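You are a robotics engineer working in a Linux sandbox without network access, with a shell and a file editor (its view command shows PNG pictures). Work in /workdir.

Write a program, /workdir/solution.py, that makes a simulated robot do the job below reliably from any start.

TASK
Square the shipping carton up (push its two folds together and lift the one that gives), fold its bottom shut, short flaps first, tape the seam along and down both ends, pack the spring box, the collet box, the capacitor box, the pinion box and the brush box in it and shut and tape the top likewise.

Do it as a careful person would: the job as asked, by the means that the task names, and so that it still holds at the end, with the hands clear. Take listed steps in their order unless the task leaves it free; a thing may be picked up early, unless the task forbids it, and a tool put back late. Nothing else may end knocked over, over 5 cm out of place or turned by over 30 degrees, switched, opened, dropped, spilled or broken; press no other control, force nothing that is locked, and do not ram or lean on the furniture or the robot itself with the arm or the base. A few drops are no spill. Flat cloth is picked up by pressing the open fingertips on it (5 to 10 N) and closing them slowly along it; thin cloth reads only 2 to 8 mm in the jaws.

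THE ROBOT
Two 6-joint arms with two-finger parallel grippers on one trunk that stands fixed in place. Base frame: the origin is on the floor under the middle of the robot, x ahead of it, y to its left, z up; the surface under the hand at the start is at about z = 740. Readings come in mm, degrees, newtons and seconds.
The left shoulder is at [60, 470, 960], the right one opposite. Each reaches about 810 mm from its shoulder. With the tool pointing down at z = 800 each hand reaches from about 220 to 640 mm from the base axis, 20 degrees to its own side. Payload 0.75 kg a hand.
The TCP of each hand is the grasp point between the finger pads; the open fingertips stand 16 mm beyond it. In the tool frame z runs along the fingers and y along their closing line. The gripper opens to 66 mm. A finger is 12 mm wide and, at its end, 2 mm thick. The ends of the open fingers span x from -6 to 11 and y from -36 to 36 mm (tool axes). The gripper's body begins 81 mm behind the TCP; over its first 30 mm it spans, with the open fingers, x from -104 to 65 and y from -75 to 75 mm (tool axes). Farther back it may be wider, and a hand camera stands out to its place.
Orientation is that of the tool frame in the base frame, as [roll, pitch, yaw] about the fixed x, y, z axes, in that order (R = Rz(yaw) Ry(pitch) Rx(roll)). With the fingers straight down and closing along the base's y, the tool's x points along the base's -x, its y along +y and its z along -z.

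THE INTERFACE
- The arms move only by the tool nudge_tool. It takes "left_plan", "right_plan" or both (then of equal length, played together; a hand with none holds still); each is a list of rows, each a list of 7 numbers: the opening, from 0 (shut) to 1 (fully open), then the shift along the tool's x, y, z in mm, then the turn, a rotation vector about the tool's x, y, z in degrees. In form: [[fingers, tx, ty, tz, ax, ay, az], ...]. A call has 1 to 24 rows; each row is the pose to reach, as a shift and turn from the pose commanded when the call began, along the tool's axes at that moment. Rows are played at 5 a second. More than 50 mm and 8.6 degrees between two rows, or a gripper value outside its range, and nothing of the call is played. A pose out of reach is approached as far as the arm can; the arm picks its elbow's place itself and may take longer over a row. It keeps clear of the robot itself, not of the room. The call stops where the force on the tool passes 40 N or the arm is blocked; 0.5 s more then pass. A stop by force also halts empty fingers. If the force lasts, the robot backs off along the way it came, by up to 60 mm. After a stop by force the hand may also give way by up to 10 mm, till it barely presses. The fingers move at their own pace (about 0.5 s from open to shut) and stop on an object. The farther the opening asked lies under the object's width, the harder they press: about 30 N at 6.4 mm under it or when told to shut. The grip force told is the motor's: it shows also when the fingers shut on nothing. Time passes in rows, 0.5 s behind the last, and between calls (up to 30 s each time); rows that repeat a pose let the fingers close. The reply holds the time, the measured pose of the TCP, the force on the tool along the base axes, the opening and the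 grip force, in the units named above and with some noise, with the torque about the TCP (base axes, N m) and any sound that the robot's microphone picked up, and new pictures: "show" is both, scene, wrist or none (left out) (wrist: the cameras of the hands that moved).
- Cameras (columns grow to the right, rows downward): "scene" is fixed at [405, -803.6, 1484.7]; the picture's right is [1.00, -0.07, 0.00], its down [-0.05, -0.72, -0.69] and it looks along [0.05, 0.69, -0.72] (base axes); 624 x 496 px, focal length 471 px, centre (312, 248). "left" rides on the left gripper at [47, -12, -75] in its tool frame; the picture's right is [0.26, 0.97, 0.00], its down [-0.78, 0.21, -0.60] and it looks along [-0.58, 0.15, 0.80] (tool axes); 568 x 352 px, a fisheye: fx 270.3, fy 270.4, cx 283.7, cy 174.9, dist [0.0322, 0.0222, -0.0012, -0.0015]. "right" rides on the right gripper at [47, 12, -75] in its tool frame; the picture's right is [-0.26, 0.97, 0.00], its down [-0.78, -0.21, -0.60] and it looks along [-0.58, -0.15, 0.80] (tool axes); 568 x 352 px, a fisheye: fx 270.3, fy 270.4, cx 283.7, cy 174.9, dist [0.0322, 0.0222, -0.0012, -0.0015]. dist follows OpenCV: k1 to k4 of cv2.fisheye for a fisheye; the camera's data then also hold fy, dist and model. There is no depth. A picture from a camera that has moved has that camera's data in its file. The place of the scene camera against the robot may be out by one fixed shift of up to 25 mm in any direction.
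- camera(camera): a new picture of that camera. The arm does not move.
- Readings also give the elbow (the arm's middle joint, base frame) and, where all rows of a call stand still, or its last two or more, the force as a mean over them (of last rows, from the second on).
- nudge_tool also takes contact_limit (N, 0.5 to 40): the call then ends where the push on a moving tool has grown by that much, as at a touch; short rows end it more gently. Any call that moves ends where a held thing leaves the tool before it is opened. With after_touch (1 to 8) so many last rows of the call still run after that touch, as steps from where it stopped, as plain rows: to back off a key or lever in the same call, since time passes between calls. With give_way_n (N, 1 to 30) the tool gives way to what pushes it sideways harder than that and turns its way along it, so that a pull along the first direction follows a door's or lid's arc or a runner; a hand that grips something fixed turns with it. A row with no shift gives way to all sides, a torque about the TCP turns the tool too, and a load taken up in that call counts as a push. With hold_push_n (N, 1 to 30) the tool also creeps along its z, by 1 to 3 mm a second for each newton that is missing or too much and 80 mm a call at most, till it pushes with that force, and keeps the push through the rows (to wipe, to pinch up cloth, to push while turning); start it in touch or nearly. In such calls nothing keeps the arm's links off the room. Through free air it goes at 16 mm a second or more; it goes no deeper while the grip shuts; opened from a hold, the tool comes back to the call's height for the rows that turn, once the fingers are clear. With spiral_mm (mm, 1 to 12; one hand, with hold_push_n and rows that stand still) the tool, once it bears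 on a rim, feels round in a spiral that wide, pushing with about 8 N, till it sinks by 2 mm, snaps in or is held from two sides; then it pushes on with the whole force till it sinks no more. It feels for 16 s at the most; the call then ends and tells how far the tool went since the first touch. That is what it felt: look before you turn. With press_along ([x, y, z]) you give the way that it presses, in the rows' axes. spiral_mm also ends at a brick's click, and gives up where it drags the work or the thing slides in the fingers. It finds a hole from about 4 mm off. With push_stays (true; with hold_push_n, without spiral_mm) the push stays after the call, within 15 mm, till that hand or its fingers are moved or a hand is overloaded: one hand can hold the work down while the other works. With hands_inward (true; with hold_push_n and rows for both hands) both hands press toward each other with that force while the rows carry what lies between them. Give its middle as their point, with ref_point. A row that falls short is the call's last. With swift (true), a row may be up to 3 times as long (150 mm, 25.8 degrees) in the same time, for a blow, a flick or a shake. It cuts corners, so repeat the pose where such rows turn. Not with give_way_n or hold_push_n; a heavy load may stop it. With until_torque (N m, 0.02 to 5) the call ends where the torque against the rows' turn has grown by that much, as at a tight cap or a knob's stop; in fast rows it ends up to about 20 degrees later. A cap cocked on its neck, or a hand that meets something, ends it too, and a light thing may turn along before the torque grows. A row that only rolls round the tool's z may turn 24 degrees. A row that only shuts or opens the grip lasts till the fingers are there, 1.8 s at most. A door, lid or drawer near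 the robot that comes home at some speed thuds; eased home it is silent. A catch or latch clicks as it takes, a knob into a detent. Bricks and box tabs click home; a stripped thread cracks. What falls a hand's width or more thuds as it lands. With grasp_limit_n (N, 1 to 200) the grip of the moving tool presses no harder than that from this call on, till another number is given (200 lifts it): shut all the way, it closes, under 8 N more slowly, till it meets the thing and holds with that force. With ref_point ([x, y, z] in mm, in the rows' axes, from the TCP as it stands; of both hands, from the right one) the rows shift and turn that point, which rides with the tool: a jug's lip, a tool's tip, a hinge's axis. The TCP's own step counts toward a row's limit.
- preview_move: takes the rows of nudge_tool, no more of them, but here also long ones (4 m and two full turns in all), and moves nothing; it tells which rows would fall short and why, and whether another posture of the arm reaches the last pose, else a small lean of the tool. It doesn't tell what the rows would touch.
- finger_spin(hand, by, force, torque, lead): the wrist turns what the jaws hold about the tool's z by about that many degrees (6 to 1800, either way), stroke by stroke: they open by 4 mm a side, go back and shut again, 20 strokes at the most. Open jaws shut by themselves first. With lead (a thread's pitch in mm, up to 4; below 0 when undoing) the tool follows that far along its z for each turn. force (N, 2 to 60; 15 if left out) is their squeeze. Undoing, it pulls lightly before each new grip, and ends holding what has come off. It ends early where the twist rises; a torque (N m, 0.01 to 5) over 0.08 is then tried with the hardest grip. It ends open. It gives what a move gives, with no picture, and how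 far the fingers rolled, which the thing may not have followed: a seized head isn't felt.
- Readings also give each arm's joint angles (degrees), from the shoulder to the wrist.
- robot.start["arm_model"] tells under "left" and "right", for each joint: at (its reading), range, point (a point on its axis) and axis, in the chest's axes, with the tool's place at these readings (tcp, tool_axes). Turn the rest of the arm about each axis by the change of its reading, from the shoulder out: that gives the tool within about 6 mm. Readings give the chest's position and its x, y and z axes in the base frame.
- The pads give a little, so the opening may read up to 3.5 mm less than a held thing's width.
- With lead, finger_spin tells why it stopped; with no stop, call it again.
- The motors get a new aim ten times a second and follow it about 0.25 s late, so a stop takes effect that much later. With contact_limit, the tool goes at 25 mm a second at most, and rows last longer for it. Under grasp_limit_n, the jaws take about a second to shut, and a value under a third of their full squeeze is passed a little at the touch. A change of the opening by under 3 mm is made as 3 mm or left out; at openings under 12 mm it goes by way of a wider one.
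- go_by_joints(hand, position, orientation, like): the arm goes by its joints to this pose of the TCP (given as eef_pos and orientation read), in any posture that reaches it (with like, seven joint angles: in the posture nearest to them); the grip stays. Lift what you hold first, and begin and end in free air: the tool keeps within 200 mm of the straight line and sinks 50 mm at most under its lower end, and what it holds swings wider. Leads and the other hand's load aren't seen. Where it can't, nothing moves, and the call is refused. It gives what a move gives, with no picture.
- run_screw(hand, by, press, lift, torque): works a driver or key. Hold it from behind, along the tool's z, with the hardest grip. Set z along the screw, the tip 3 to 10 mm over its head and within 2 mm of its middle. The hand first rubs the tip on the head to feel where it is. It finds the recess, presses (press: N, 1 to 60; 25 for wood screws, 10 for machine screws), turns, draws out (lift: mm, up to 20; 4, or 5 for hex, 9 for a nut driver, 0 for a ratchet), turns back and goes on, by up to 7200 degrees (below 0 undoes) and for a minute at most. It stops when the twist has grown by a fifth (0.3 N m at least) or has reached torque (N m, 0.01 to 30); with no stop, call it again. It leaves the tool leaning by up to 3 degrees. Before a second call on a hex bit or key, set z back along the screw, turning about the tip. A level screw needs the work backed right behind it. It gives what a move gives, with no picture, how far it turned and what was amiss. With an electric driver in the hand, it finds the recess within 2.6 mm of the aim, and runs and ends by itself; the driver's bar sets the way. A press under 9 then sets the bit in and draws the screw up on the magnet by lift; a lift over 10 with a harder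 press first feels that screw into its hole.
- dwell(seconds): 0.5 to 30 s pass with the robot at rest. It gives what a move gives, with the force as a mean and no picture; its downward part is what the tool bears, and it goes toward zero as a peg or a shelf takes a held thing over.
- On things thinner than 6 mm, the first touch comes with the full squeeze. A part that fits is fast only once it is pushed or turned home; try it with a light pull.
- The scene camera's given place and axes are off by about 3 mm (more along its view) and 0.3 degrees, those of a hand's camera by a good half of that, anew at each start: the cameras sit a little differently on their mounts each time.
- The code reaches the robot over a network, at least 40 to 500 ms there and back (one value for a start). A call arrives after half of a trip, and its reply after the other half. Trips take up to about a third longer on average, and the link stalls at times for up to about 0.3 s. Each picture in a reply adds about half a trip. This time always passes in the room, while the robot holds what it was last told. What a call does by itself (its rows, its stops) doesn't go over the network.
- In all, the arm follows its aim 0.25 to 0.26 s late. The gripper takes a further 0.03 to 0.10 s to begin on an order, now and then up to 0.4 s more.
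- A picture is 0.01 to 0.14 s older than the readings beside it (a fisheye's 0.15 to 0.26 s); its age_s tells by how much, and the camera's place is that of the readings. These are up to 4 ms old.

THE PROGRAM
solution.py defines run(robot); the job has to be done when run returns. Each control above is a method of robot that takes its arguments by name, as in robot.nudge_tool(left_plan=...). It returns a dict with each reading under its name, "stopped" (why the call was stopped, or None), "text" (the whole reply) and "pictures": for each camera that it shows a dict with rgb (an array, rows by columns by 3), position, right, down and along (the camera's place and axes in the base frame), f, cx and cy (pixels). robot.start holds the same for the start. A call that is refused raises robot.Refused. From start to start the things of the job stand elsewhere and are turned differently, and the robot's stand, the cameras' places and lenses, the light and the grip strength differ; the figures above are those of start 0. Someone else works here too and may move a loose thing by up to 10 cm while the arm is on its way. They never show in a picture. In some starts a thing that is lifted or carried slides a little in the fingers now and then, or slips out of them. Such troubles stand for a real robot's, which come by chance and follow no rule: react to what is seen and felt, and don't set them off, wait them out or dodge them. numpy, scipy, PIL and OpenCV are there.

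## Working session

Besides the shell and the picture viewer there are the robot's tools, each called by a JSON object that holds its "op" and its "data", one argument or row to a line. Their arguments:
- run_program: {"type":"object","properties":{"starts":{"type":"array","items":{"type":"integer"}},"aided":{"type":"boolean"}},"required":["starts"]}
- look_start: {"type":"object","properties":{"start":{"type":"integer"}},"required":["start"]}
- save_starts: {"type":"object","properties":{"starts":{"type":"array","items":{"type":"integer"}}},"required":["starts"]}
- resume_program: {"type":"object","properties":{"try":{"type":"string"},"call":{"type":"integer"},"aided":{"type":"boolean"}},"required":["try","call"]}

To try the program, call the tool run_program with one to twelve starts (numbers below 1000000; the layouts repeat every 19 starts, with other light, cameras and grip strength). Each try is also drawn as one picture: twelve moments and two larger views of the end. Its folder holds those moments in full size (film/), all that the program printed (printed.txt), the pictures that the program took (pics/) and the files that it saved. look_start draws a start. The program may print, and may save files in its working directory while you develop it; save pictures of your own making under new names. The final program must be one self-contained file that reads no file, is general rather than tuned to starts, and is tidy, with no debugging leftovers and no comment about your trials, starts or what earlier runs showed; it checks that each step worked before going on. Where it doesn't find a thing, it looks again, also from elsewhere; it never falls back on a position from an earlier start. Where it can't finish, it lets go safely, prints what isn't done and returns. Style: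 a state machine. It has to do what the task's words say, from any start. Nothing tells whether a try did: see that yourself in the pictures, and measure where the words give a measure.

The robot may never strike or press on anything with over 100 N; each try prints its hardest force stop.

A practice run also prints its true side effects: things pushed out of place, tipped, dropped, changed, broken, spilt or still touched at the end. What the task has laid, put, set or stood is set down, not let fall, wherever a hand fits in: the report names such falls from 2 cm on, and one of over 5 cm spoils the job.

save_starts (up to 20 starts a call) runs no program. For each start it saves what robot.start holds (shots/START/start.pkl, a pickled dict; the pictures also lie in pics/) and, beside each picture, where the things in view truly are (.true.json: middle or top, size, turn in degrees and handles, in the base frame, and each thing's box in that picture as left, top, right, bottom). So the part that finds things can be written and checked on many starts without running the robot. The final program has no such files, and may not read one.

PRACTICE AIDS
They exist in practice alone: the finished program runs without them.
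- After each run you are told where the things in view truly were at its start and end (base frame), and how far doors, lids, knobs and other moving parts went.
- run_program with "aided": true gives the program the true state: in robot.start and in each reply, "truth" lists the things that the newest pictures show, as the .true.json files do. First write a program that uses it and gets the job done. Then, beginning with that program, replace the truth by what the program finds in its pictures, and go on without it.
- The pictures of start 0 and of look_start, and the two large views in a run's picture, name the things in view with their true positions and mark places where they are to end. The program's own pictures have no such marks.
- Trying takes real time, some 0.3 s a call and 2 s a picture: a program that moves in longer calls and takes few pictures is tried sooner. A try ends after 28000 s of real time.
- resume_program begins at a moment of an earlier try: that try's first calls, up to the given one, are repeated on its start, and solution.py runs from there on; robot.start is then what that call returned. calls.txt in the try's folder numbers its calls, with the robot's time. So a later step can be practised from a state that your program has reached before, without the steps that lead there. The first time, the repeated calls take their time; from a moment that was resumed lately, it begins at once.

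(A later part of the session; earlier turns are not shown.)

{"op": "run_program", "data": {
  "starts": [2],
  "aided": true
}}

```text
start 2: the program ran to its end; ended at 20 s after 11 calls; force stops 0; side effects: none; picture: runs/003_start2/film.png
truly, at the start (base frame, mm): shipping carton middle [418.0, -123.0, 742.0], turned -68.0 degrees; spring box middle [561.0, 25.0, 753.0], turned -179.0 degrees; shipping carton inside top [379.0, -138.0, 818.0], turned -68.0 degrees; collet box middle [368.0, 153.0, 755.0], turned -89.0 degrees; capacitor box middle [404.0, 54.0, 756.0], turned 13.0 degrees; pinion box middle [285.0, 187.0, 758.0], turned 83.0 degrees; brush box middle [524.0, 211.0, 752.0], turned -101.0 degrees; shipping carton left bottom flap middle [328.0, -121.0, 748.0], turned to 0.0 degrees (shut 90.0, open 0.0); shipping carton front bottom flap middle [338.0, -155.0, 742.0], turned to 0.0 degrees (shut 90.0, open 0.0); shipping carton left wall middle [405.0, -90.0, 748.0], turned to 2.0 degrees (shut 90.0, open 0.0); shipping carton back bottom flap middle [394.0, -294.0, 751.0], turned to 0.0 degrees (shut 90.0, open 0.0); shipping carton left top flap middle [481.0, -59.0, 748.0], turned to 0.0 degrees (shut 90.0, open 0.0); shipping carton back wall middle [474.0, -262.0, 751.0], turned to 178.0 degrees (shut 90.0, open 0.0); shipping carton front top flap middle [498.0, -90.0, 742.0], turned to 0.0 degrees (shut 90.0, open 0.0); shipping carton right bottom flap middle [411.0, -325.0, 744.0], turned to -0.0 degrees (shut 90.0, open 0.0); shipping carton right wall middle [487.0, -294.0, 744.0], turned to 2.0 degrees (shut 90.0, open 0.0)
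truly, at the end (base frame, mm): shipping carton middle [418.0, -123.0, 742.0], turned -68.0 degrees; spring box middle [561.0, 25.0, 753.0], turned -179.0 degrees; shipping carton inside top [379.0, -138.0, 818.0], turned -68.0 degrees; collet box middle [368.0, 153.0, 755.0], turned -89.0 degrees; capacitor box middle [404.0, 54.0, 756.0], turned 13.0 degrees; pinion box middle [285.0, 187.0, 758.0], turned 83.0 degrees; brush box middle [524.0, 211.0, 752.0], turned -101.0 degrees; red tape gun middle [561.0, -499.0, 769.0], turned 20.0 degrees; shipping carton left wall middle [405.0, -90.0, 748.0], turned to 2.0 degrees (shut 90.0, open 0.0); shipping carton left top flap middle [481.0, -59.0, 748.0], turned to 0.0 degrees (shut 90.0, open 0.0); shipping carton left bottom flap middle [328.0, -121.0, 748.0], turned to 0.0 degrees (shut 90.0, open 0.0); shipping carton right wall middle [487.0, -294.0, 744.0], turned to 2.0 degrees (shut 90.0, open 0.0); shipping carton right bottom flap middle [411.0, -325.0, 744.0], turned to -0.0 degrees (shut 90.0, open 0.0); shipping carton front bottom flap middle [338.0, -155.0, 742.0], turned to 0.0 degrees (shut 90.0, open 0.0); shipping carton back wall middle [474.0, -262.0, 751.0], turned to 178.0 degrees (shut 90.0, open 0.0); shipping carton back bottom flap middle [394.0, -294.0, 751.0], turned to 0.0 degrees (shut 90.0, open 0.0)
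truly, parts that move: shipping carton left bottom flap turns from 90 (shut) to 0 (open) degrees: 0 at the start, 0 to 0 on the way, 0 at the end; shipping carton front bottom flap turns from 90 (shut) to 0 (open) degrees: 0 at the start, 0 to 0 on the way, 0 at the end; shipping carton left wall turns from 90 (shut) to 0 (open) degrees: 2 at the start, 2 to 2 on the way, 2 at the end; shipping carton back bottom flap turns from 90 (shut) to 0 (open) degrees: 0 at the start, 0 to 0 on the way, 0 at the end; shipping carton left top flap turns from 90 (shut) to 0 (open) degrees: 0 at the start, 0 to 0 on the way, 0 at the end; shipping carton back wall turns from 90 (shut) to 0 (open) degrees: 178 at the start, 178 to 178 on the way, 178 at the end; shipping carton front top flap turns from 90 (shut) to 0 (open) degrees: 0 at the start, 0 to 0 on the way, 0 at the end; shipping carton right bottom flap turns from 90 (shut) to 0 (open) degrees: -0 at the start, -0 to -0 on the way, -0 at the end
om flap', 'centre': [394.0, -294.0, 751.0], 'handles': [[380.0, -338.0, 751.0]], 'moves': 'turns', 'axis': [0.37, -0.93, 0.0], 'pivot': [429.0, -280.0, 751.0], 'now': 0.0, 'shut_open': [90.0, 0.0]}
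{'name': 'shipping carton left wall', 'centre': [405.0, -90.0, 748.0], 'moves': 'turns', 'axis': [-0.93, -0.37, 0.0], 'pivot': [433.0, -160.0, 749.0], 'now': 2.0, 'shut_open': [90.0, 0.0]}
{'name': 'shipping carton right wall', 'centre': [487.0, -294.0, 744.0], 'moves': 'turns', 'axis': [-0.93, -0.37, 0.0], 'pivot': [459.0, -225.0, 743.0], 'now': 2.0, 'shut_open': [90.0, 0.0]}
{'name': 'shipping carton left top flap', 'centre': [481.0, -59.0, 748.0], 'handles': [[509.0, -48.0, 748.0]], 'moves': 'turns', 'axis': [-0.37, 0.93, -0.03], 'pivot': [446.0, -73.0, 748.0], 'now': 0.0, 'shut_open': [90.0, 0.0]}
{'name': 'shipping carton left bottom flap', 'centre': [328.0, -121.0, 748.0], 'handles': [[310.0, -154.0, 749.0]], 'moves': 'turns', 'axis': [0.37, -0.93, 0.03], 'pivot': [364.0, -107.0, 748.0], 'now': 0.0, 'shut_open': [90.0, 0.0]}
{'name': 'shipping carton back wall', 'centre': [474.0, -262.0, 751.0], 'moves': 'turns', 'axis': [-0.93, -0.37, 0.0], 'pivot': [515.0, -364.0, 749.0], 'now': 178.0, 'shut_open': [90.0, 0.0]}
{'name': 'shipping carton front top flap', 'centre': [498.0, -90.0, 742.0], 'handles': [[526.0, -79.0, 742.0]], 'moves': 'turns', 'axis': [0.37, -0.93, 0.0], 'pivot': [463.0, -105.0, 742.0], 'now': 0.0, 'shut_open': [90.0, 0.0]}
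right cmd [ 520. -520.  880.] got [515.1, -519.1, 877.3] rot err [ 1.2  0.9 -0. ] F [-11.4, -0.1, 0.2] None 5.5
right cmd [ 590. -520.  850.] got [584.8, -518.5, 846.2] rot err [ 1.2  1.  -0. ] F [-12.7, 2.0, -0.2] None 6.7
right cmd [ 590. -430.  860.] got [585.3, -428.7, 849.6] rot err [0.9 1.7 0.2] F [-3.2, -1.0, -1.0] None 9.9
right cmd [ 590. -430.  800.] got [591.2, -427.8, 802.6] rot err [ 1.1 -0.1 -0. ] F [3.7, -0.7, 1.8] None 11.1
right cmd [ 590. -430.  900.] got [584.7, -427.7, 882.5] rot err [1.1 2.  0.1] F [0.2, -1.0, -4.8] None 12.5
right cmd [ 590. -530.  900.] got [587.5, -524.1, 890.6] rot err [ 1.1  1.2 -0.5] F [-6.4, 1.3, -1.8] None 15.6
right cmd [ 590. -650.  860.] got [588.3, -643.0, 852.1] rot err [ 1.5  0.8 -0.5] F [-15.6, 5.3, 0.6] None 18.6
right cmd [ 590. -650.  800.] got [590.3, -644.0, 797.0] rot err [ 1.2  0.1 -0.3] F [2.0, -1.0, 2.9] None 19.9
right hand would fall short: row 1 (row 1: the arm is stretched; short by 305.0 mm and 0.0 degrees; no clear posture reaches the last pose from here)
```

```bash
cd /workdir; ls runs/003_start2 runs/003_start2/*/; head -c 3500 runs/003_start2/printed.txt; grep -i 'tape' runs/003_start2/printed.txt; cat runs/003_start2/calls.txt | cut -c1-200
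cat > dev/mont.py <<'EOF'
import sys,glob
from PIL import Image, ImageDraw
def mont(files,out,cols=3,scale=1.0):
    ims=[Image.open(f).convert('RGB') for f in files]
    w=int(max(i.width for i in ims)*scale); h=int(max(i.height for i in ims)*scale)
    rows=(len(ims)+cols-1)//cols
    M=Image.new('RGB',(w*min(cols,len(ims)),h*rows))
    for j,(im,f) in enumerate(zip(ims,files)):
        im=im.resize((int(im.width*scale),int(im.height*scale)),Image.LANCZOS)
        ImageDraw.Draw(im).text((3,3),f.split('/')[-1],fill=(255,255,0))
        M.paste(im,((j%cols)*w,(j//cols)*h))
    M.save(out)
if __name__=='__main__':
    mont(sys.argv[4:],sys.argv[1],int(sys.argv[2]),float(sys.argv[3]))
EOF
python3 dev/mont.py view/a.png 3 1.15 $(ls runs/003_start2/pics/*right.png | tail -n +2)
```

```text
runs/003_start2:
calls.txt
film
film.png
pics
printed.txt
solution.py

runs/003_start2/film/:
00_0s.png
01_0s.png
02_5s.png
03_5s.png
04_11s.png
05_11s.png
06_19s.png
07_19s.png
08_20s.png
09_20s.png
10_20s.png
11_20s.png

runs/003_start2/pics/:
000_left.json
000_left.png
000_right.json
000_right.png
000_scene.json
000_scene.png
001_right.json
001_right.png
002_right.json
002_right.png
003_right.json
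003_right.png
005_right.json
005_right.png
006_right.json
006_right.png
007_right.json
007_right.png
011_right.json
011_right.png
013_right.json
013_right.png
013_scene.json
013_scene.png
/workdir/runs/003_start2 ['.link', 'solution.py', 'printed.txt', 'pics']
['Refused', 'start']
right cmd [ 480. -250. 1000.] got [478.9, -247.5, 997.2] rot err [ 0.5  1.1 -0.4] F [8.0, 6.2, 1.5] None 1.6
clock: 1.6
left_eef_pos: [332.6, 121.1, 992.6]
left_orientation: [179.1, -0.7, 179.9]
left_force: [2.5, -1.1, 1.9]
left_ft_torque: [0.03, 0.1, -0.01]
left_opening: 65.9
left_grasp_force: 0.0
left_joint angles: [52.0, 17.9, 0.0, 78.8, 0.0, 84.5, 51.9]
left_elbow: [152.0, 353.1, 1226.9]
right_eef_pos: [478.9, -247.5, 997.2]
right_orientation: [179.5, 25.5, 179.4]
right_force: [8.0, 6.2, 1.5]
right_ft_torque: [0.07, 0.06, -0.09]
right_opening: 65.9
right_grasp_force: 0.0
right_joint angles: [33.7, 9.5, 0.0, 93.8, -16.5, 56.1, 40.8]
right_elbow: [150.0, -409.9, 1246.0]
right joints allow a turn about the tool's z of: [130.0, -210.0]
chest position: [-0.0, -0.1, 960.0]
chest axes: [[1.0, 0.0, 0.0], [0.0, 1.0, 0.0], [0.0, 0.0, 1.0]]
dict_keys(['stopped', 'text', 'clock', 'left_eef_pos', 'left_orientation', 'left_force', 'left_ft_torque', 'left_opening', 'left_grasp_force', 'left_joint angles', 'left_elbow', 'right_eef_pos', 'right_orientation', 'right_force', 'right_ft_torque', 'right_opening', 'right_grasp_force', 'right_joint angles', 'right_elbow', "right joints allow a turn about the tool's z of", 'chest position', 'chest axes', 'truth', 'pictures'])
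{'name': 'shipping carton', 'centre': [418.0, -123.0, 742.0], 'size': [220.0, 96.0, 4.0], 'yaw': -68.0, 'tilt': 0, 'foot_top_z': [740.0, 743.0]}
{'name': 'spring box', 'centre': [561.0, 25.0, 753.0], 'size': [60.0, 40.0, 26.0], 'yaw': -179.0, 'tilt': 0, 'foot_top_z': [740.0, 766.0]}
{'name': 'shipping carton inside', 'top': [379.0, -138.0, 818.0], 'size': [208.0, 138.0], 'yaw': -68.0}
{'name': 'collet box', 'centre': [368.0, 153.0, 755.0], 'size': [70.0, 42.0, 30.0], 'yaw': -89.0, 'tilt': 0, 'foot_top_z': [740.0, 770.0]}
{'name': 'capacitor box', 'centre': [404.0, 54.0, 756.0], 'size': [66.0, 46.0, 32.0], 'yaw': 13.0, 'tilt': 0, 'foot_top_z': [740.0, 772.0]}
{'name': 'pinion box', 'centre': [285.0, 187.0, 758.0], 'size': [50.0, 50.0, 36.0], 'yaw': 83.0, 'tilt': 0, 'foot_top_z': [740.0, 776.0]}
{'name': 'brush box', 'centre': [524.0, 211.0, 752.0], 'size': [56.0, 36.0, 24.0], 'yaw': -101.0, 'tilt': 0, 'foot_top_z': [740.0, 764.0]}
{'name': 'shipping carton back wall', 'centre': [474.0, -262.0, 751.0], 'moves': 'turns', 'axis': [-0.93, -0.37, 0.0], 'pivot': [515.0, -364.0, 749.0], 'now': 178.0, 'shut_open': [90.0, 0.0]}
{'name': 'shipping carton back top flap', 'centre': [554.0, -229.0, 751.0], 'handles': [[582.0, -218.0, 751.0]], 'moves': 'turns', 'axis': [-0.37, 0.93, 0.0], 'pivot': [519.0, -244.0, 751.0], 'now': 0.0, 'shut_open': [90.0, 0.0]}
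{'name': 'shipping carton right wall', 'centre': [487.0, -294.0, 744.0], 'moves': 'turns', 'axis': [-0.93, -0.37, 0.0], 'pivot': [459.0, -225.0, 743.0], 'now': 2.0, 'shut_open': [90.0, 0.0]}
{'name': 'shipping carton back bottom flap', 'centre': [394.0, -294.0, 751.0], 'handles': [[380.0, -338.0, 751.0]], 'moves': 'turns', 'axis': [0.37, -0.93, 0.0], 'pivot': [429.0, -280.0, 751.0], 'now': 0.0, 'shut_open': [90.0, 0.0]}
{'name': 'shipping carton right top flap', 'centre': [564.0, -263.0, 744.0], 'handles': [[591.0, -252.0, 744.0]], 'moves': 'turns', 'axis': [0.37, -0.93, 0.03], 'pivot': [528.0, -278.0, 744.0], 'now': -0.0, 'shut_open': [90.0, 0.0]}
{'name': 'shipping carton right bottom flap', 'centre': [411.0, -325.0, 744.0], 'handles': [[374.0, -314.0,{'name': 'red tape gun', 'centre': [563.0, -497.0, 769.0], 'size': [307.0, 125.0, 58.0], 'yaw': 19.0, 'tilt': 0, 'foot_top_z': [740.0, 798.0], 'handles': [[480.0, -544.0, 769.0]]}
1 1.6 s nudge_tool
2 3.9 s nudge_tool
3 5.5 s nudge_tool
4 6.7 s nudge_tool
5 9.9 s nudge_tool
6 11.1 s nudge_tool
7 12.5 s nudge_tool
8 15.6 s nudge_tool
9 18.6 s nudge_tool
10 19.9 s nudge_tool
11 20.3 s preview_move
```

View /workdir/view/a.png

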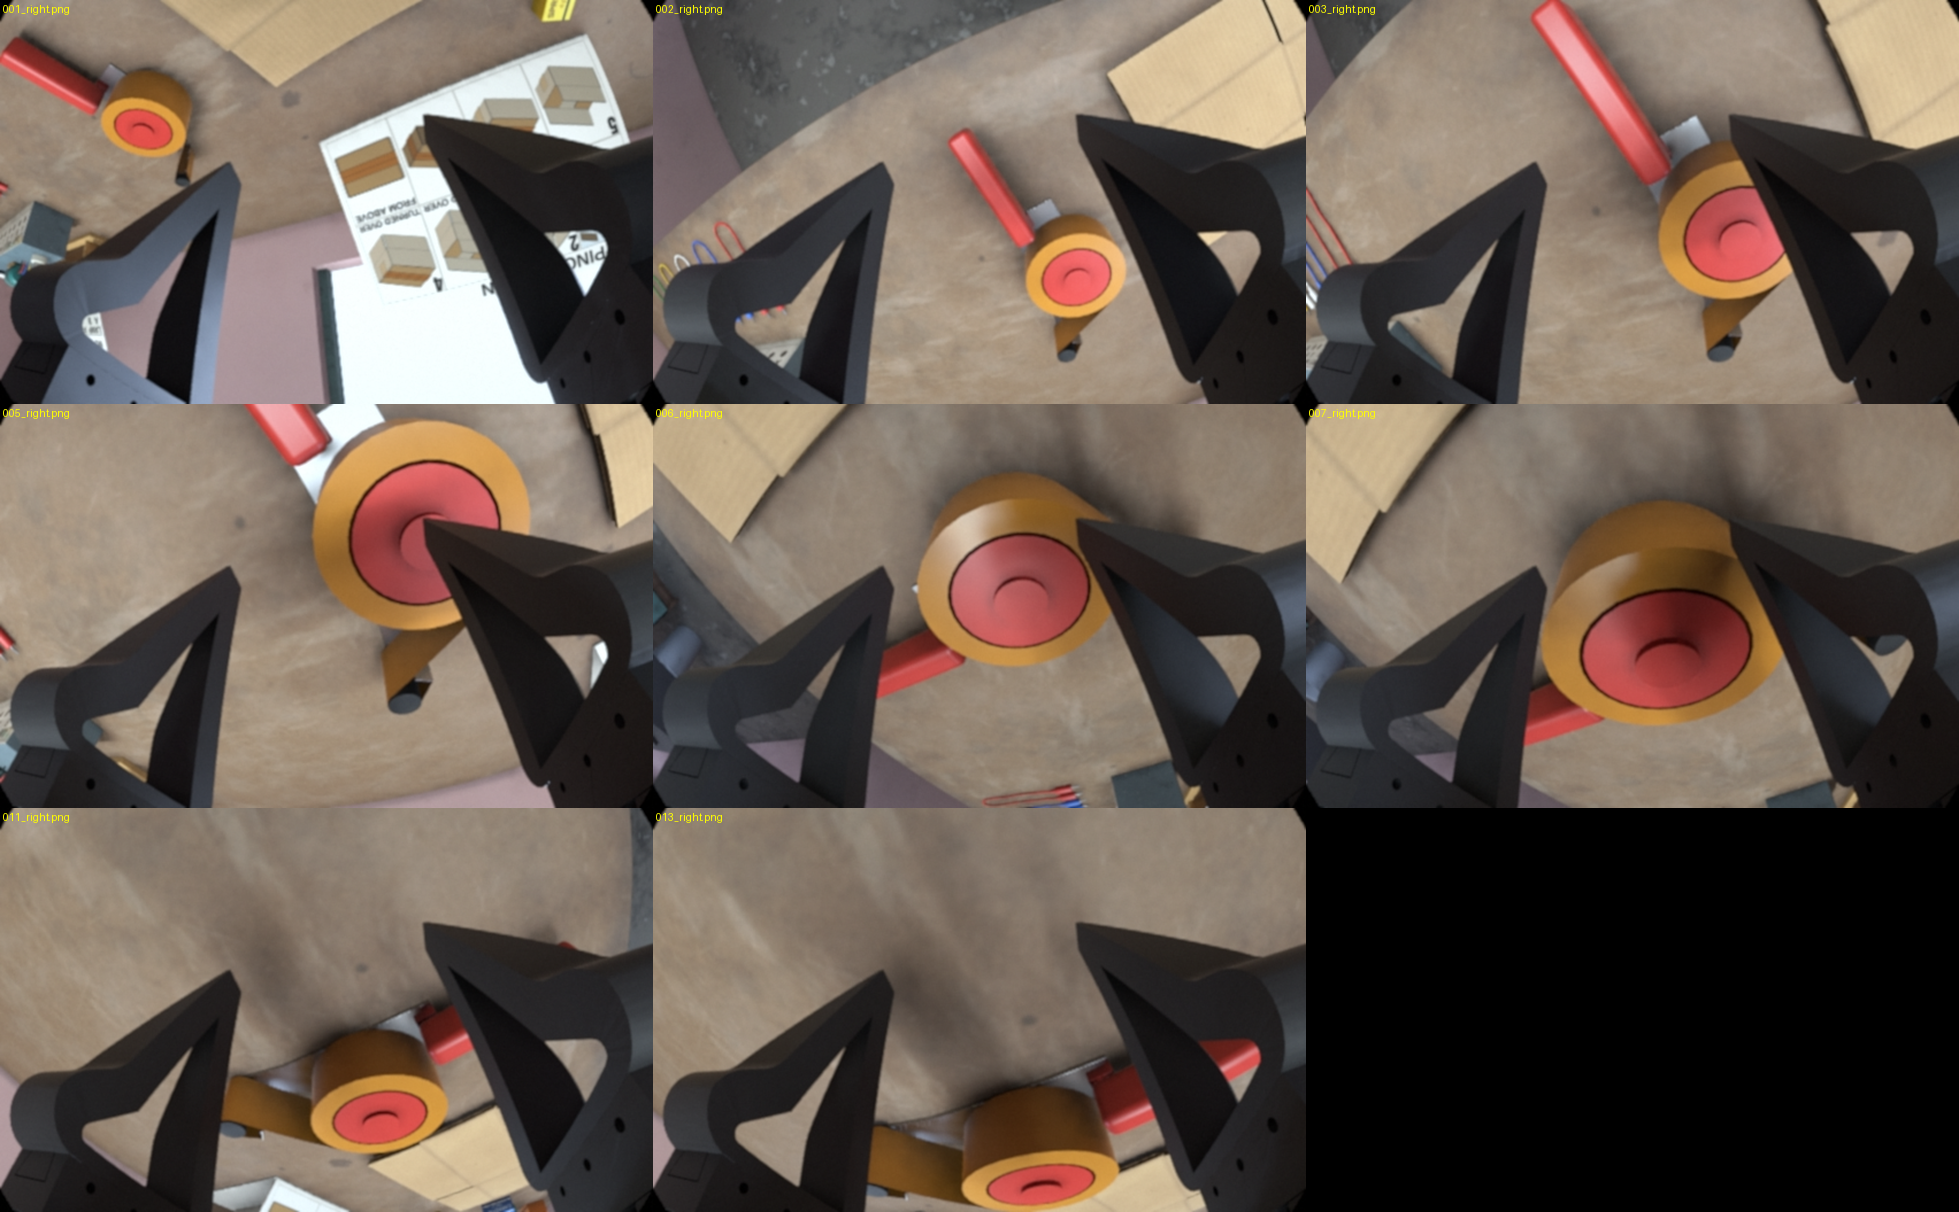

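View /workdir/runs/003_start2/film.png

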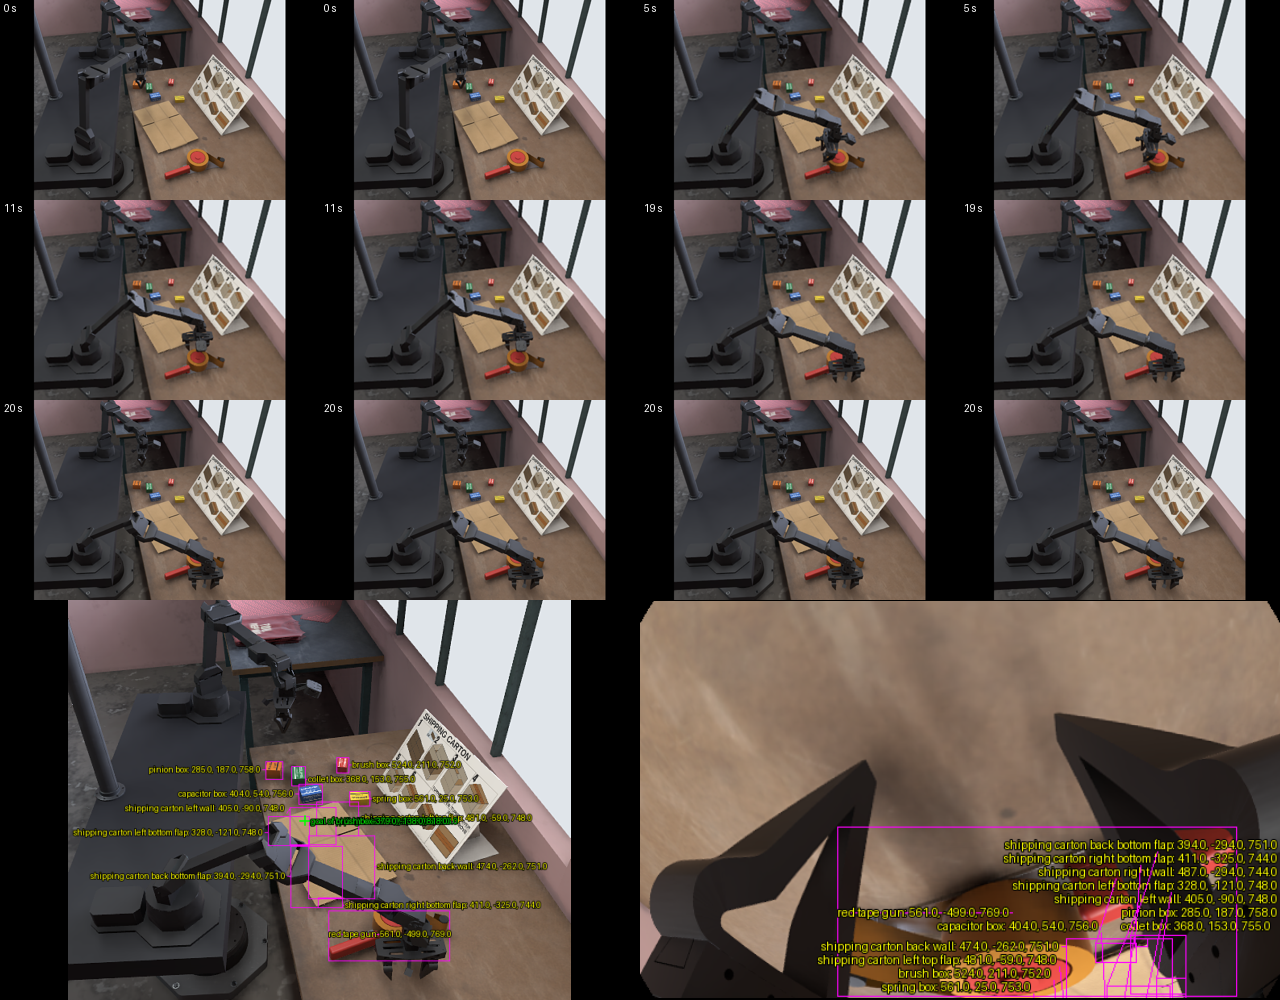

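```bash
cd /workdir && python3 -c "
from PIL import Image
def crop(f,b,s): 
    im=Image.open(f).crop(b); return im.resize((int(im.width*s),int(im.height*s)),Image.BICUBIC)
M=Image.new('RGB',(1900,1300))
M.paste(crop('shots/5/pics/000_scene.png',(380,370,560,496),4),(0,0))
M.paste(crop('shots/8/pics/000_scene.png',(390,380,600,496),4),(730,0))
M.paste(crop('shots/16/pics/000_scene.png',(430,390,624,496),4),(0,510))
M.paste(crop('shots/6/pics/000_scene.png',(440,380,624,496),4),(790,480))
M.paste(crop('runs/003_start2/pics/005_right.png',(300,170,420,290),3),(0,940))
M.paste(crop('runs/003_start2/pics/011_right.png',(170,200,290,320),3),(370,940))
M.paste(crop('runs/003_start2/pics/003_right.png',(300,220,420,340),3),(740,940))
M.paste(crop('runs/003_start2/pics/006_right.png',(220,0,568,120),2),(1110,960))
M.save('view/a.png')
crop('shots/10/pics/000_scene.png',(110,0,360,190),5).save('view/b.png')
crop('shots/4/pics/000_scene.png',(360,90,624,440),4).save('view/b.png')
"
```

```text
(no output)
```

View /workdir/view/a.png

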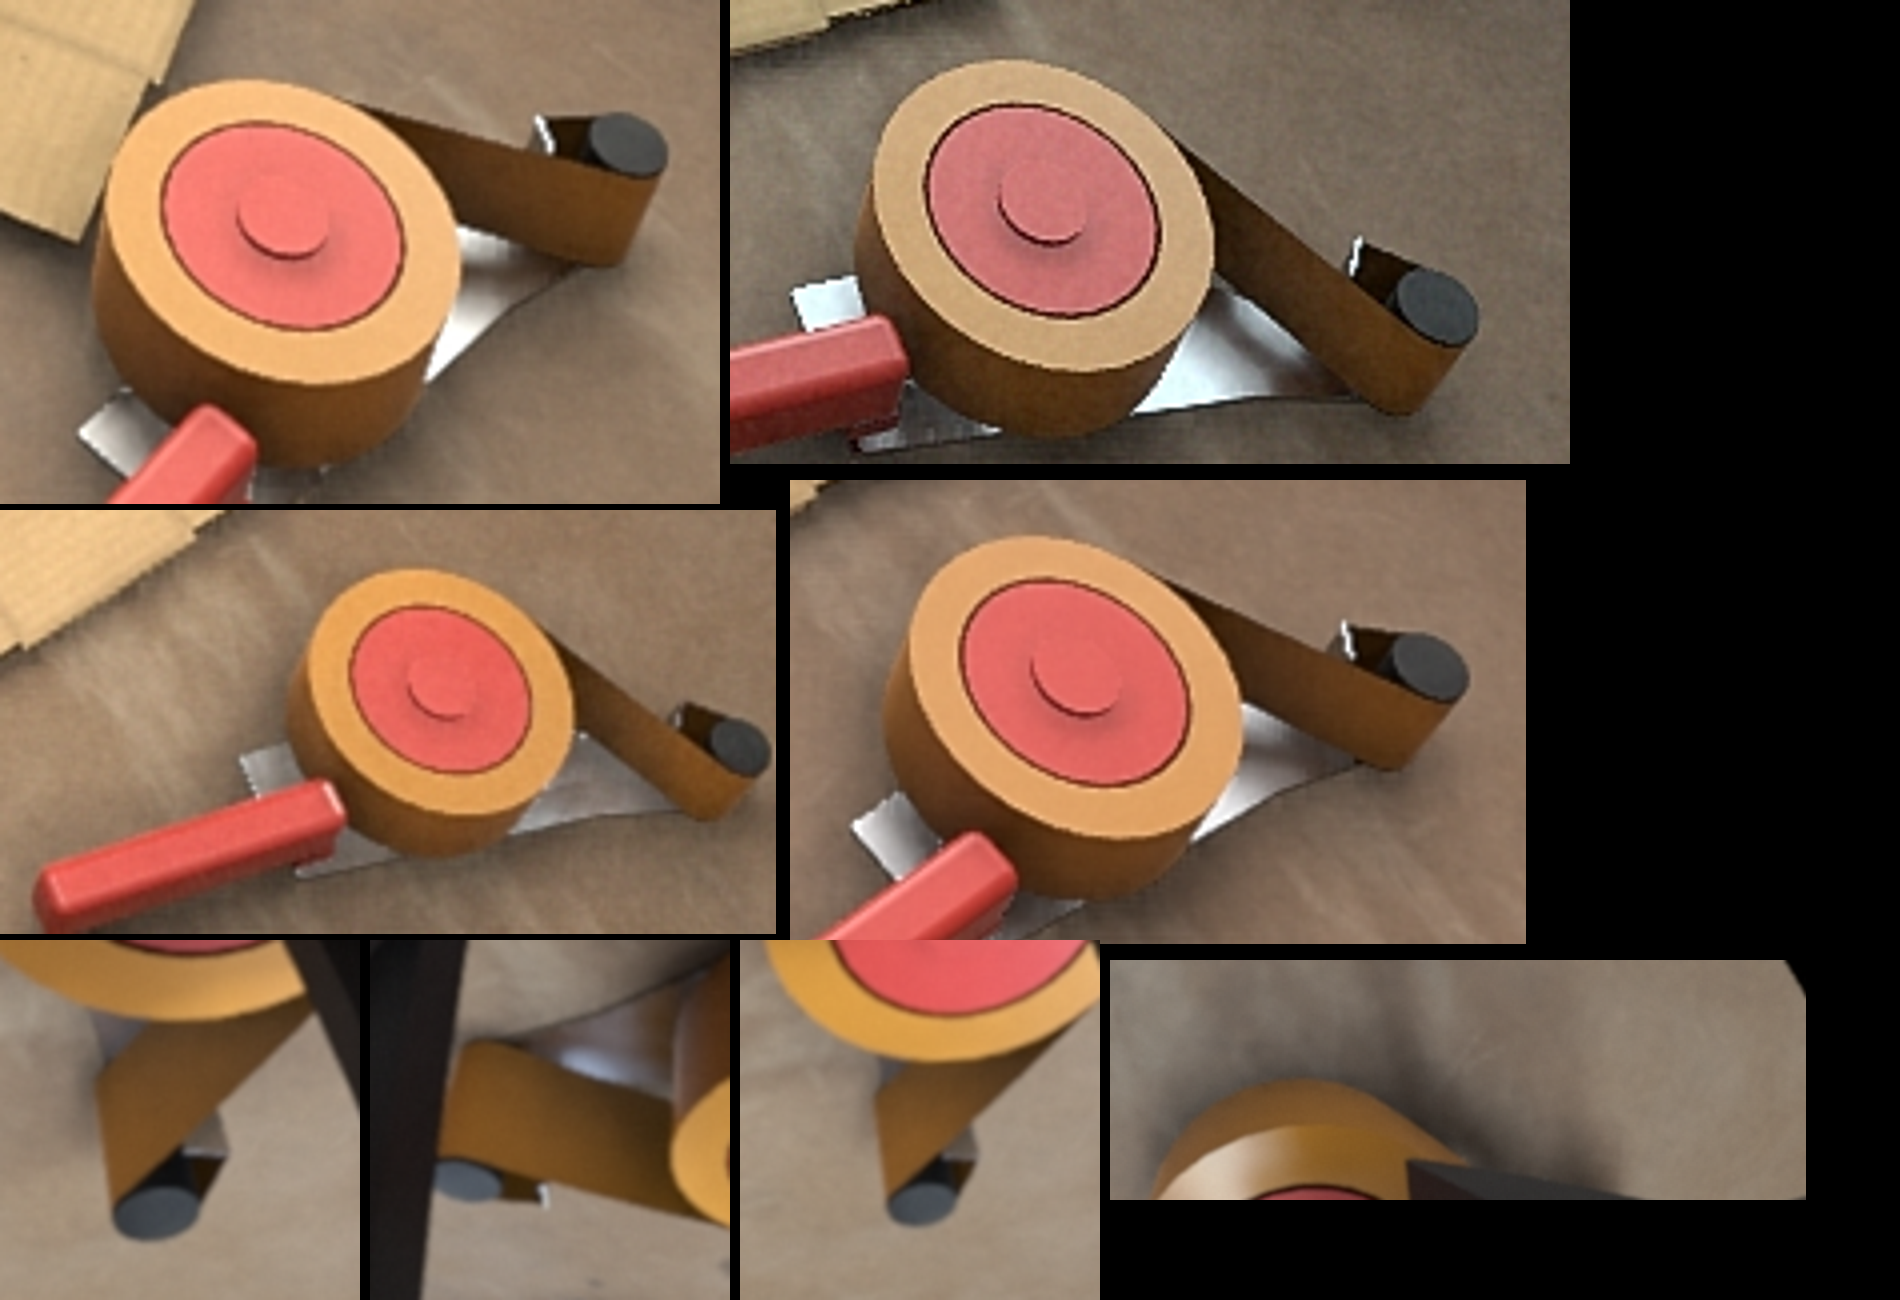

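```bash
cd /workdir && cat > dev/lib.py <<'EOF'
import numpy as np, pickle, os
from scipy.spatial.transform import Rotation as Rot, Slerp
np.set_printoptions(suppress=True, precision=1, linewidth=200)
Z=np.array([0,0,1.0])
def rpy(o): return Rot.from_euler('xyz', o, degrees=True).as_matrix()
def to_rpy(R): return [float(v) for v in Rot.from_matrix(R).as_euler('xyz',degrees=True)]
def rv(v): return Rot.from_rotvec(v,degrees=True).as_matrix()
def to_rv(R): return Rot.from_matrix(R).as_rotvec(degrees=True)
def unit(v): v=np.asarray(v,float); return v/np.linalg.norm(v)
def frame(z, y):
    z=unit(z); y=np.asarray(y,float); y=unit(y-z*(y@z)); return np.c_[np.cross(y,z),y,z]
def framex(z, x):
    z=unit(z); x=np.asarray(x,float); x=unit(x-z*(x@z)); return np.c_[x,np.cross(z,x),z]
def sd(a): return np.sin(np.radians(a))
def cd(a): return np.cos(np.radians(a))
def Rx(a): c,s=cd(a),sd(a); return np.array([[1,0,0],[0,c,-s],[0,s,c]])
def Ry(a): c,s=cd(a),sd(a); return np.array([[c,0,s],[0,1,0],[-s,0,c]])
def Rz(a): c,s=cd(a),sd(a); return np.array([[c,-s,0],[s,c,0],[0,0,1]])
UP,FORE,HAND,OFF=305.94,300.0,200.0,11.31
SH={'left':np.array([60,470,960.]),'right':np.array([60,-470,960.])}
SG={'left':np.array([-1,1,1,-1,1,-1]),'right':np.ones(6)}
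LO=np.array([-175,-104,2,-175,-105,-175.]); HI=np.array([175,70,178,175,126,175.])
T6=Ry(90)
def q6(j): return np.array([j[0],j[1],j[3],j[4],j[5],j[6]],float)
def q7(q): return [float(v) for v in (q[0],q[1],0,q[2],q[3],q[4],q[5])]
def fk(n,q,full=False):
    q=np.asarray(q)*SG[n]
    R1=Rz(q[0]); R2=R1@Ry(q[1]); e=SH[n]+R2@Ry(OFF)@[0,0,UP]
    R3=R2@Ry(q[2]-90); w=e+R3@[FORE,0,0]
    R4=R3@Rx(q[3]); R5=R4@Ry(q[4]); R6=R5@Rx(q[5])
    p=w+R6@[HAND,0,0]
    if full: return p,R6@T6,[SH[n],SH[n],e,w,w,w],[s*a for s,a in zip(SG[n],[Z,R1[:,1],R1[:,1],R3[:,0],R4[:,1],R5[:,0]])]
    return p,R6@T6
def ik(n,p,R,near=None):
    w=np.asarray(p)-HAND*R[:,2]-SH[n]
    d=np.linalg.norm(w)
    if d>UP+FORE-0.5: return None
    q1=np.degrees(np.arctan2(w[1],w[0])); r=np.hypot(w[0],w[1])
    a=np.degrees(np.arccos((UP*UP+d*d-FORE*FORE)/(2*UP*d))); b=np.degrees(np.arccos((UP*UP+FORE*FORE-d*d)/(2*UP*FORE)))
    q2=np.degrees(np.arctan2(r,w[2]))-a-OFF; q3=180-b+OFF
    M=(Rz(q1)@Ry(q2+q3-90)).T@R@T6.T
    q5=np.degrees(np.arccos(np.clip(M[0,0],-1,1))); q4=np.degrees(np.arctan2(M[1,0],-M[2,0])); q6_=np.degrees(np.arctan2(M[0,1],M[0,2]))
    wr=lambda a:(a+180)%360-180
    c=[np.array([q1,q2,q3,q4,q5,q6_])*SG[n],np.array([q1,q2,q3,wr(q4+180),-q5,wr(q6_+180)])*SG[n]]
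    if near is None: return c[0]
    return min(c,key=lambda q:np.abs(q-near).sum())
def inlim(q): return q is not None and np.all(q>=LO) and np.all(q<=HI)

class Bot:
    def __init__(s,robot,state=None):
        s.r=robot; s.rep=robot.start; s.log=[]; s.ncall=0; s.truth={}
        s.cmd={n:[np.array(robot.start[n+'_eef_pos']),rpy(robot.start[n+'_orientation']),1.0] for n in SH}
        if state:
            f,k=state
            lg=pickle.load(open(f'/workdir/runs/{f}/log.pkl','rb'))
            s.log=[e for e in lg if e['n']<=k]; s.cmd=s.log[-1]['cmd']; s.ncall=k
            s.cmd={n:list(v) for n,v in s.cmd.items()}
            for e in s.log:
                for t in e['rep'].get('truth',[]): s.truth[t['name']]=t
        for t in robot.start.get('truth',[]): s.truth[t['name']]=t
    def took(s,rep,kind=''):
        s.ncall+=1
        if 'left_eef_pos' in rep: s.rep=rep
        for t in rep.get('truth',[]): s.truth[t['name']]=t
        r={k:v for k,v in rep.items() if k!='pictures'}
        s.log.append(dict(n=s.ncall,kind=kind,cmd={n:list(v) for n,v in s.cmd.items()},rep=r))
        pickle.dump(s.log,open('log.pkl','wb'))
        return rep
    def pose(s,n): return np.array(s.rep[n+'_eef_pos']),rpy(s.rep[n+'_orientation'])
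    def q(s,n): return q6(s.rep[n+'_joint angles'])
    def report(s,n):
        p,R=s.pose(n); c=s.cmd[n]
        extra=[l for l in s.rep['text'].split('\n') if not l.startswith(('left_','right_','chest','clock')) and 'joints allow' not in l]
        print(f"#{s.ncall} t={s.rep['clock']} {n[0]} at {p} d={p-c[0]} r={to_rv(R@c[1].T)} F={np.array(s.rep[n+'_force'])} op={s.rep[n+'_opening']} {s.rep['stopped'] or ''} {' '.join(extra)}")
    def joint(s,n,p,R,like=None):
        kw={} if like is None else {'like':q7(like)}
        rep=s.r.go_by_joints(hand=n,position=[float(v) for v in p],orientation=to_rpy(R),**kw)
        s.cmd[n][:2]=[np.array(p,float),R]; s.took(rep,'joint'); s.report(n); return rep
    def go(s,step=40,ang=8,quiet=False,**kw):
        """left=/right=: list of waypoints (p,R[,g]); equal number for both"""
        way={n:kw.pop(n) for n in SH if n in kw}
        for n in way:
            if not isinstance(way[n],list): way[n]=[way[n]]
        K=max(len(w) for w in way.values())
        for n in way: way[n]=way[n]+[way[n][-1]]*(K-len(way[n]))
        cur={n:list(s.cmd[n]) for n in way}; rows={n:[] for n in way}
        for k in range(K):
            tg={}
            m=1
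            for n in way:
                w=way[n][k]; p=cur[n][0] if w[0] is None else np.array(w[0],float); R=cur[n][1] if w[1] is None else w[1]; g=w[2] if len(w)>2 else cur[n][2]
                tg[n]=[p,R,g]
                m=max(m,np.ceil(np.linalg.norm(p-cur[n][0])/step-1e-6),np.ceil(np.linalg.norm(to_rv(cur[n][1].T@R))/ang-1e-6))
            for n in way:
                d=to_rv(cur[n][1].T@tg[n][1])
                for i in range(1,int(m)+1):
                    rows[n].append([cur[n][0]+(tg[n][0]-cur[n][0])*i/m,cur[n][1]@rv(d*i/m),tg[n][2]])
                cur[n]=tg[n]
        N=len(next(iter(rows.values()))); show=kw.pop('show',None)
        for n in way:
            q=s.q(n)
            for p,R,g in rows[n]:
                q2=ik(n,p,R,q)
                if not inlim(q2): print('!! out of reach',n,p,q2); break
                q=q2
        for a in range(0,N,24):
            plan={}
            for n in way:
                p0,R0,_=s.cmd[n]
                plan[n+'_plan']=[[float(v) for v in (g,*(R0.T@(p-p0)),*to_rv(R0.T@R))] for p,R,g in rows[n][a:a+24]]
            if a+24>=N and show: plan['show']=show
            rep=s.r.nudge_tool(**plan,**kw)
            for n in way: s.cmd[n]=list(rows[n][a:a+24][-1])
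            s.took(rep,'nudge')
            if rep['stopped']:
                for n in way: s.cmd[n][:2]=s.pose(n)
                break
        if not quiet or rep['stopped']:
            for n in way: s.report(n)
        return rep
    def settle(s,tol=2.0,n_it=3,**tg):
        """integral correction of position toward targets {hand:(p,R)}"""
        for it in range(n_it):
            way={}
            for n,(p,R) in tg.items():
                a,A=s.pose(n)
                if np.linalg.norm(p-a)>tol: way[n]=(s.cmd[n][0]+(p-a),None)
            if not way: break
            s.go(quiet=True,**way)
        for n,(p,R) in tg.items(): print('   settled',n,s.pose(n)[0]-p,'#',s.ncall)
    def look(s,cam='scene'):
        rep=s.r.camera(camera=cam); s.took(rep,'cam'); return rep
    def dwell(s,t): return s.took(s.r.dwell(seconds=t),'dwell')
    def state(s,rep=None):
        rep=rep or s.look()
        out=f"#{s.ncall} "
        for t in rep['truth']:
            n=t['name']
            if n=='shipping carton': out+=f"C{t['centre']} yaw{t['yaw']} tilt{t['tilt']} "
            elif 'now' in t: out+=''.join(w[0] for w in n.split()[2:]).upper().replace('F','f',0)+f"={t['now']:.0f} "
            elif 'tape' in n: out+=str(t)
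        print(out)
EOF
python3 -c "
import sys; sys.path.insert(0,'dev')
from lib import *
for i in range(4):
  d=pickle.load(open(f'shots/{i}/start.pkl','rb'))
  for n in SH:
    q=q6(d['arm_model'][n]['at']); p,R=fk(n,q)
    print(p-d[n+'_eef_pos'], to_rv(R.T@rpy(d[n+'_orientation'])), ik(n,np.array(d[n+'_eef_pos']),rpy(d[n+'_orientation']))-q)
lg=[33.7, 9.5, 0.0, 93.8, -16.5, 56.1, 40.8]
p,R=fk('right',q6(lg)); print(p,to_rpy(R))
"
cat > solution.py <<'EOF'
import sys; sys.path.insert(0,'/workdir/dev')
from lib import *
def run(robot):
    b=Bot(robot)
    c=b.truth['shipping carton']; C=np.array(c['centre']); C[2]=740; X=np.array([cd(c['yaw']),sd(c['yaw']),0]); Y=np.cross(Z,X)
    P=lambda x,y,z: C+x*X+y*Y+z*Z
    RL=frame(-Z*cd(25)+X*sd(25),-Y*-1)
    RR=frame(-Z*cd(25)-X*sd(25),-Y)
    tip=lambda p,R: p-16*R[:,2]
    print(ik('left',tip(P(-125,0,4),RL),RL),ik('right',tip(P(275,0,4),RR),RR))
    b.joint('left',tip(P(-130,0,120),RL),RL); b.joint('right',tip(P(280,0,120),RR),RR)
    b.go(left=(tip(P(-130,0,40),RL),RL,0.6),right=(tip(P(280,0,40),RR),RR,0.6),show='both')
    b.settle(left=(tip(P(-130,0,15),RL),RL),right=(tip(P(280,0,15),RR),RR))
    for i in range(4):
        b.go(left=(b.cmd['left'][0]-5*Z,None),right=(b.cmd['right'][0]-5*Z,None))
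    b.look('left'); b.look('right'); b.state()
    for i in range(5):
        b.go(left=(b.cmd['left'][0]+5*X,None),right=(b.cmd['right'][0]-5*X,None))
        b.state()
    b.look('left'); b.look('right')
EOF
```

```text
[-0.1 -0.4 -0.5] [-0.  -0.1 -0. ] [ 0.  -0.1  0.1 -0.1  0.  -0. ]
[ 0.1  0.2 -0.1] [-0. -0.  0.] [-0.  -0.1  0.  -0.   0.   0. ]
[ 0.4  0.4 -0.3] [-0.  -0.  -0.1] [ 0.  -0.1  0.2 -0.  -0.   0.1]
[ 0.4  0.1 -0.3] [-0.  -0.1  0. ] [ 0.  -0.1  0.1 -0.1 -0.1  0.1]
[ 0.3 -0.6 -0.3] [-0.  -0.1 -0. ] [ 0.  -0.1  0.2 -0.1 -0.   0. ]
[ 0.3  0.4 -0.3] [ 0.  -0.1 -0. ] [ 0.  -0.1  0.1 -0.1 -0.   0. ]
[ 0.3 -0.5 -0.5] [ 0.  0. -0.] [-0.  -0.2  0.2  0.  -0.  -0. ]
[ 0.3  0.2 -0. ] [ 0. -0.  0.] [ 0.  -0.1  0.1 -0.  -0.   0. ]
[ 479.3 -247.   996.4] [179.61518266320923, 25.469207762539067, 179.5659475132741]
```

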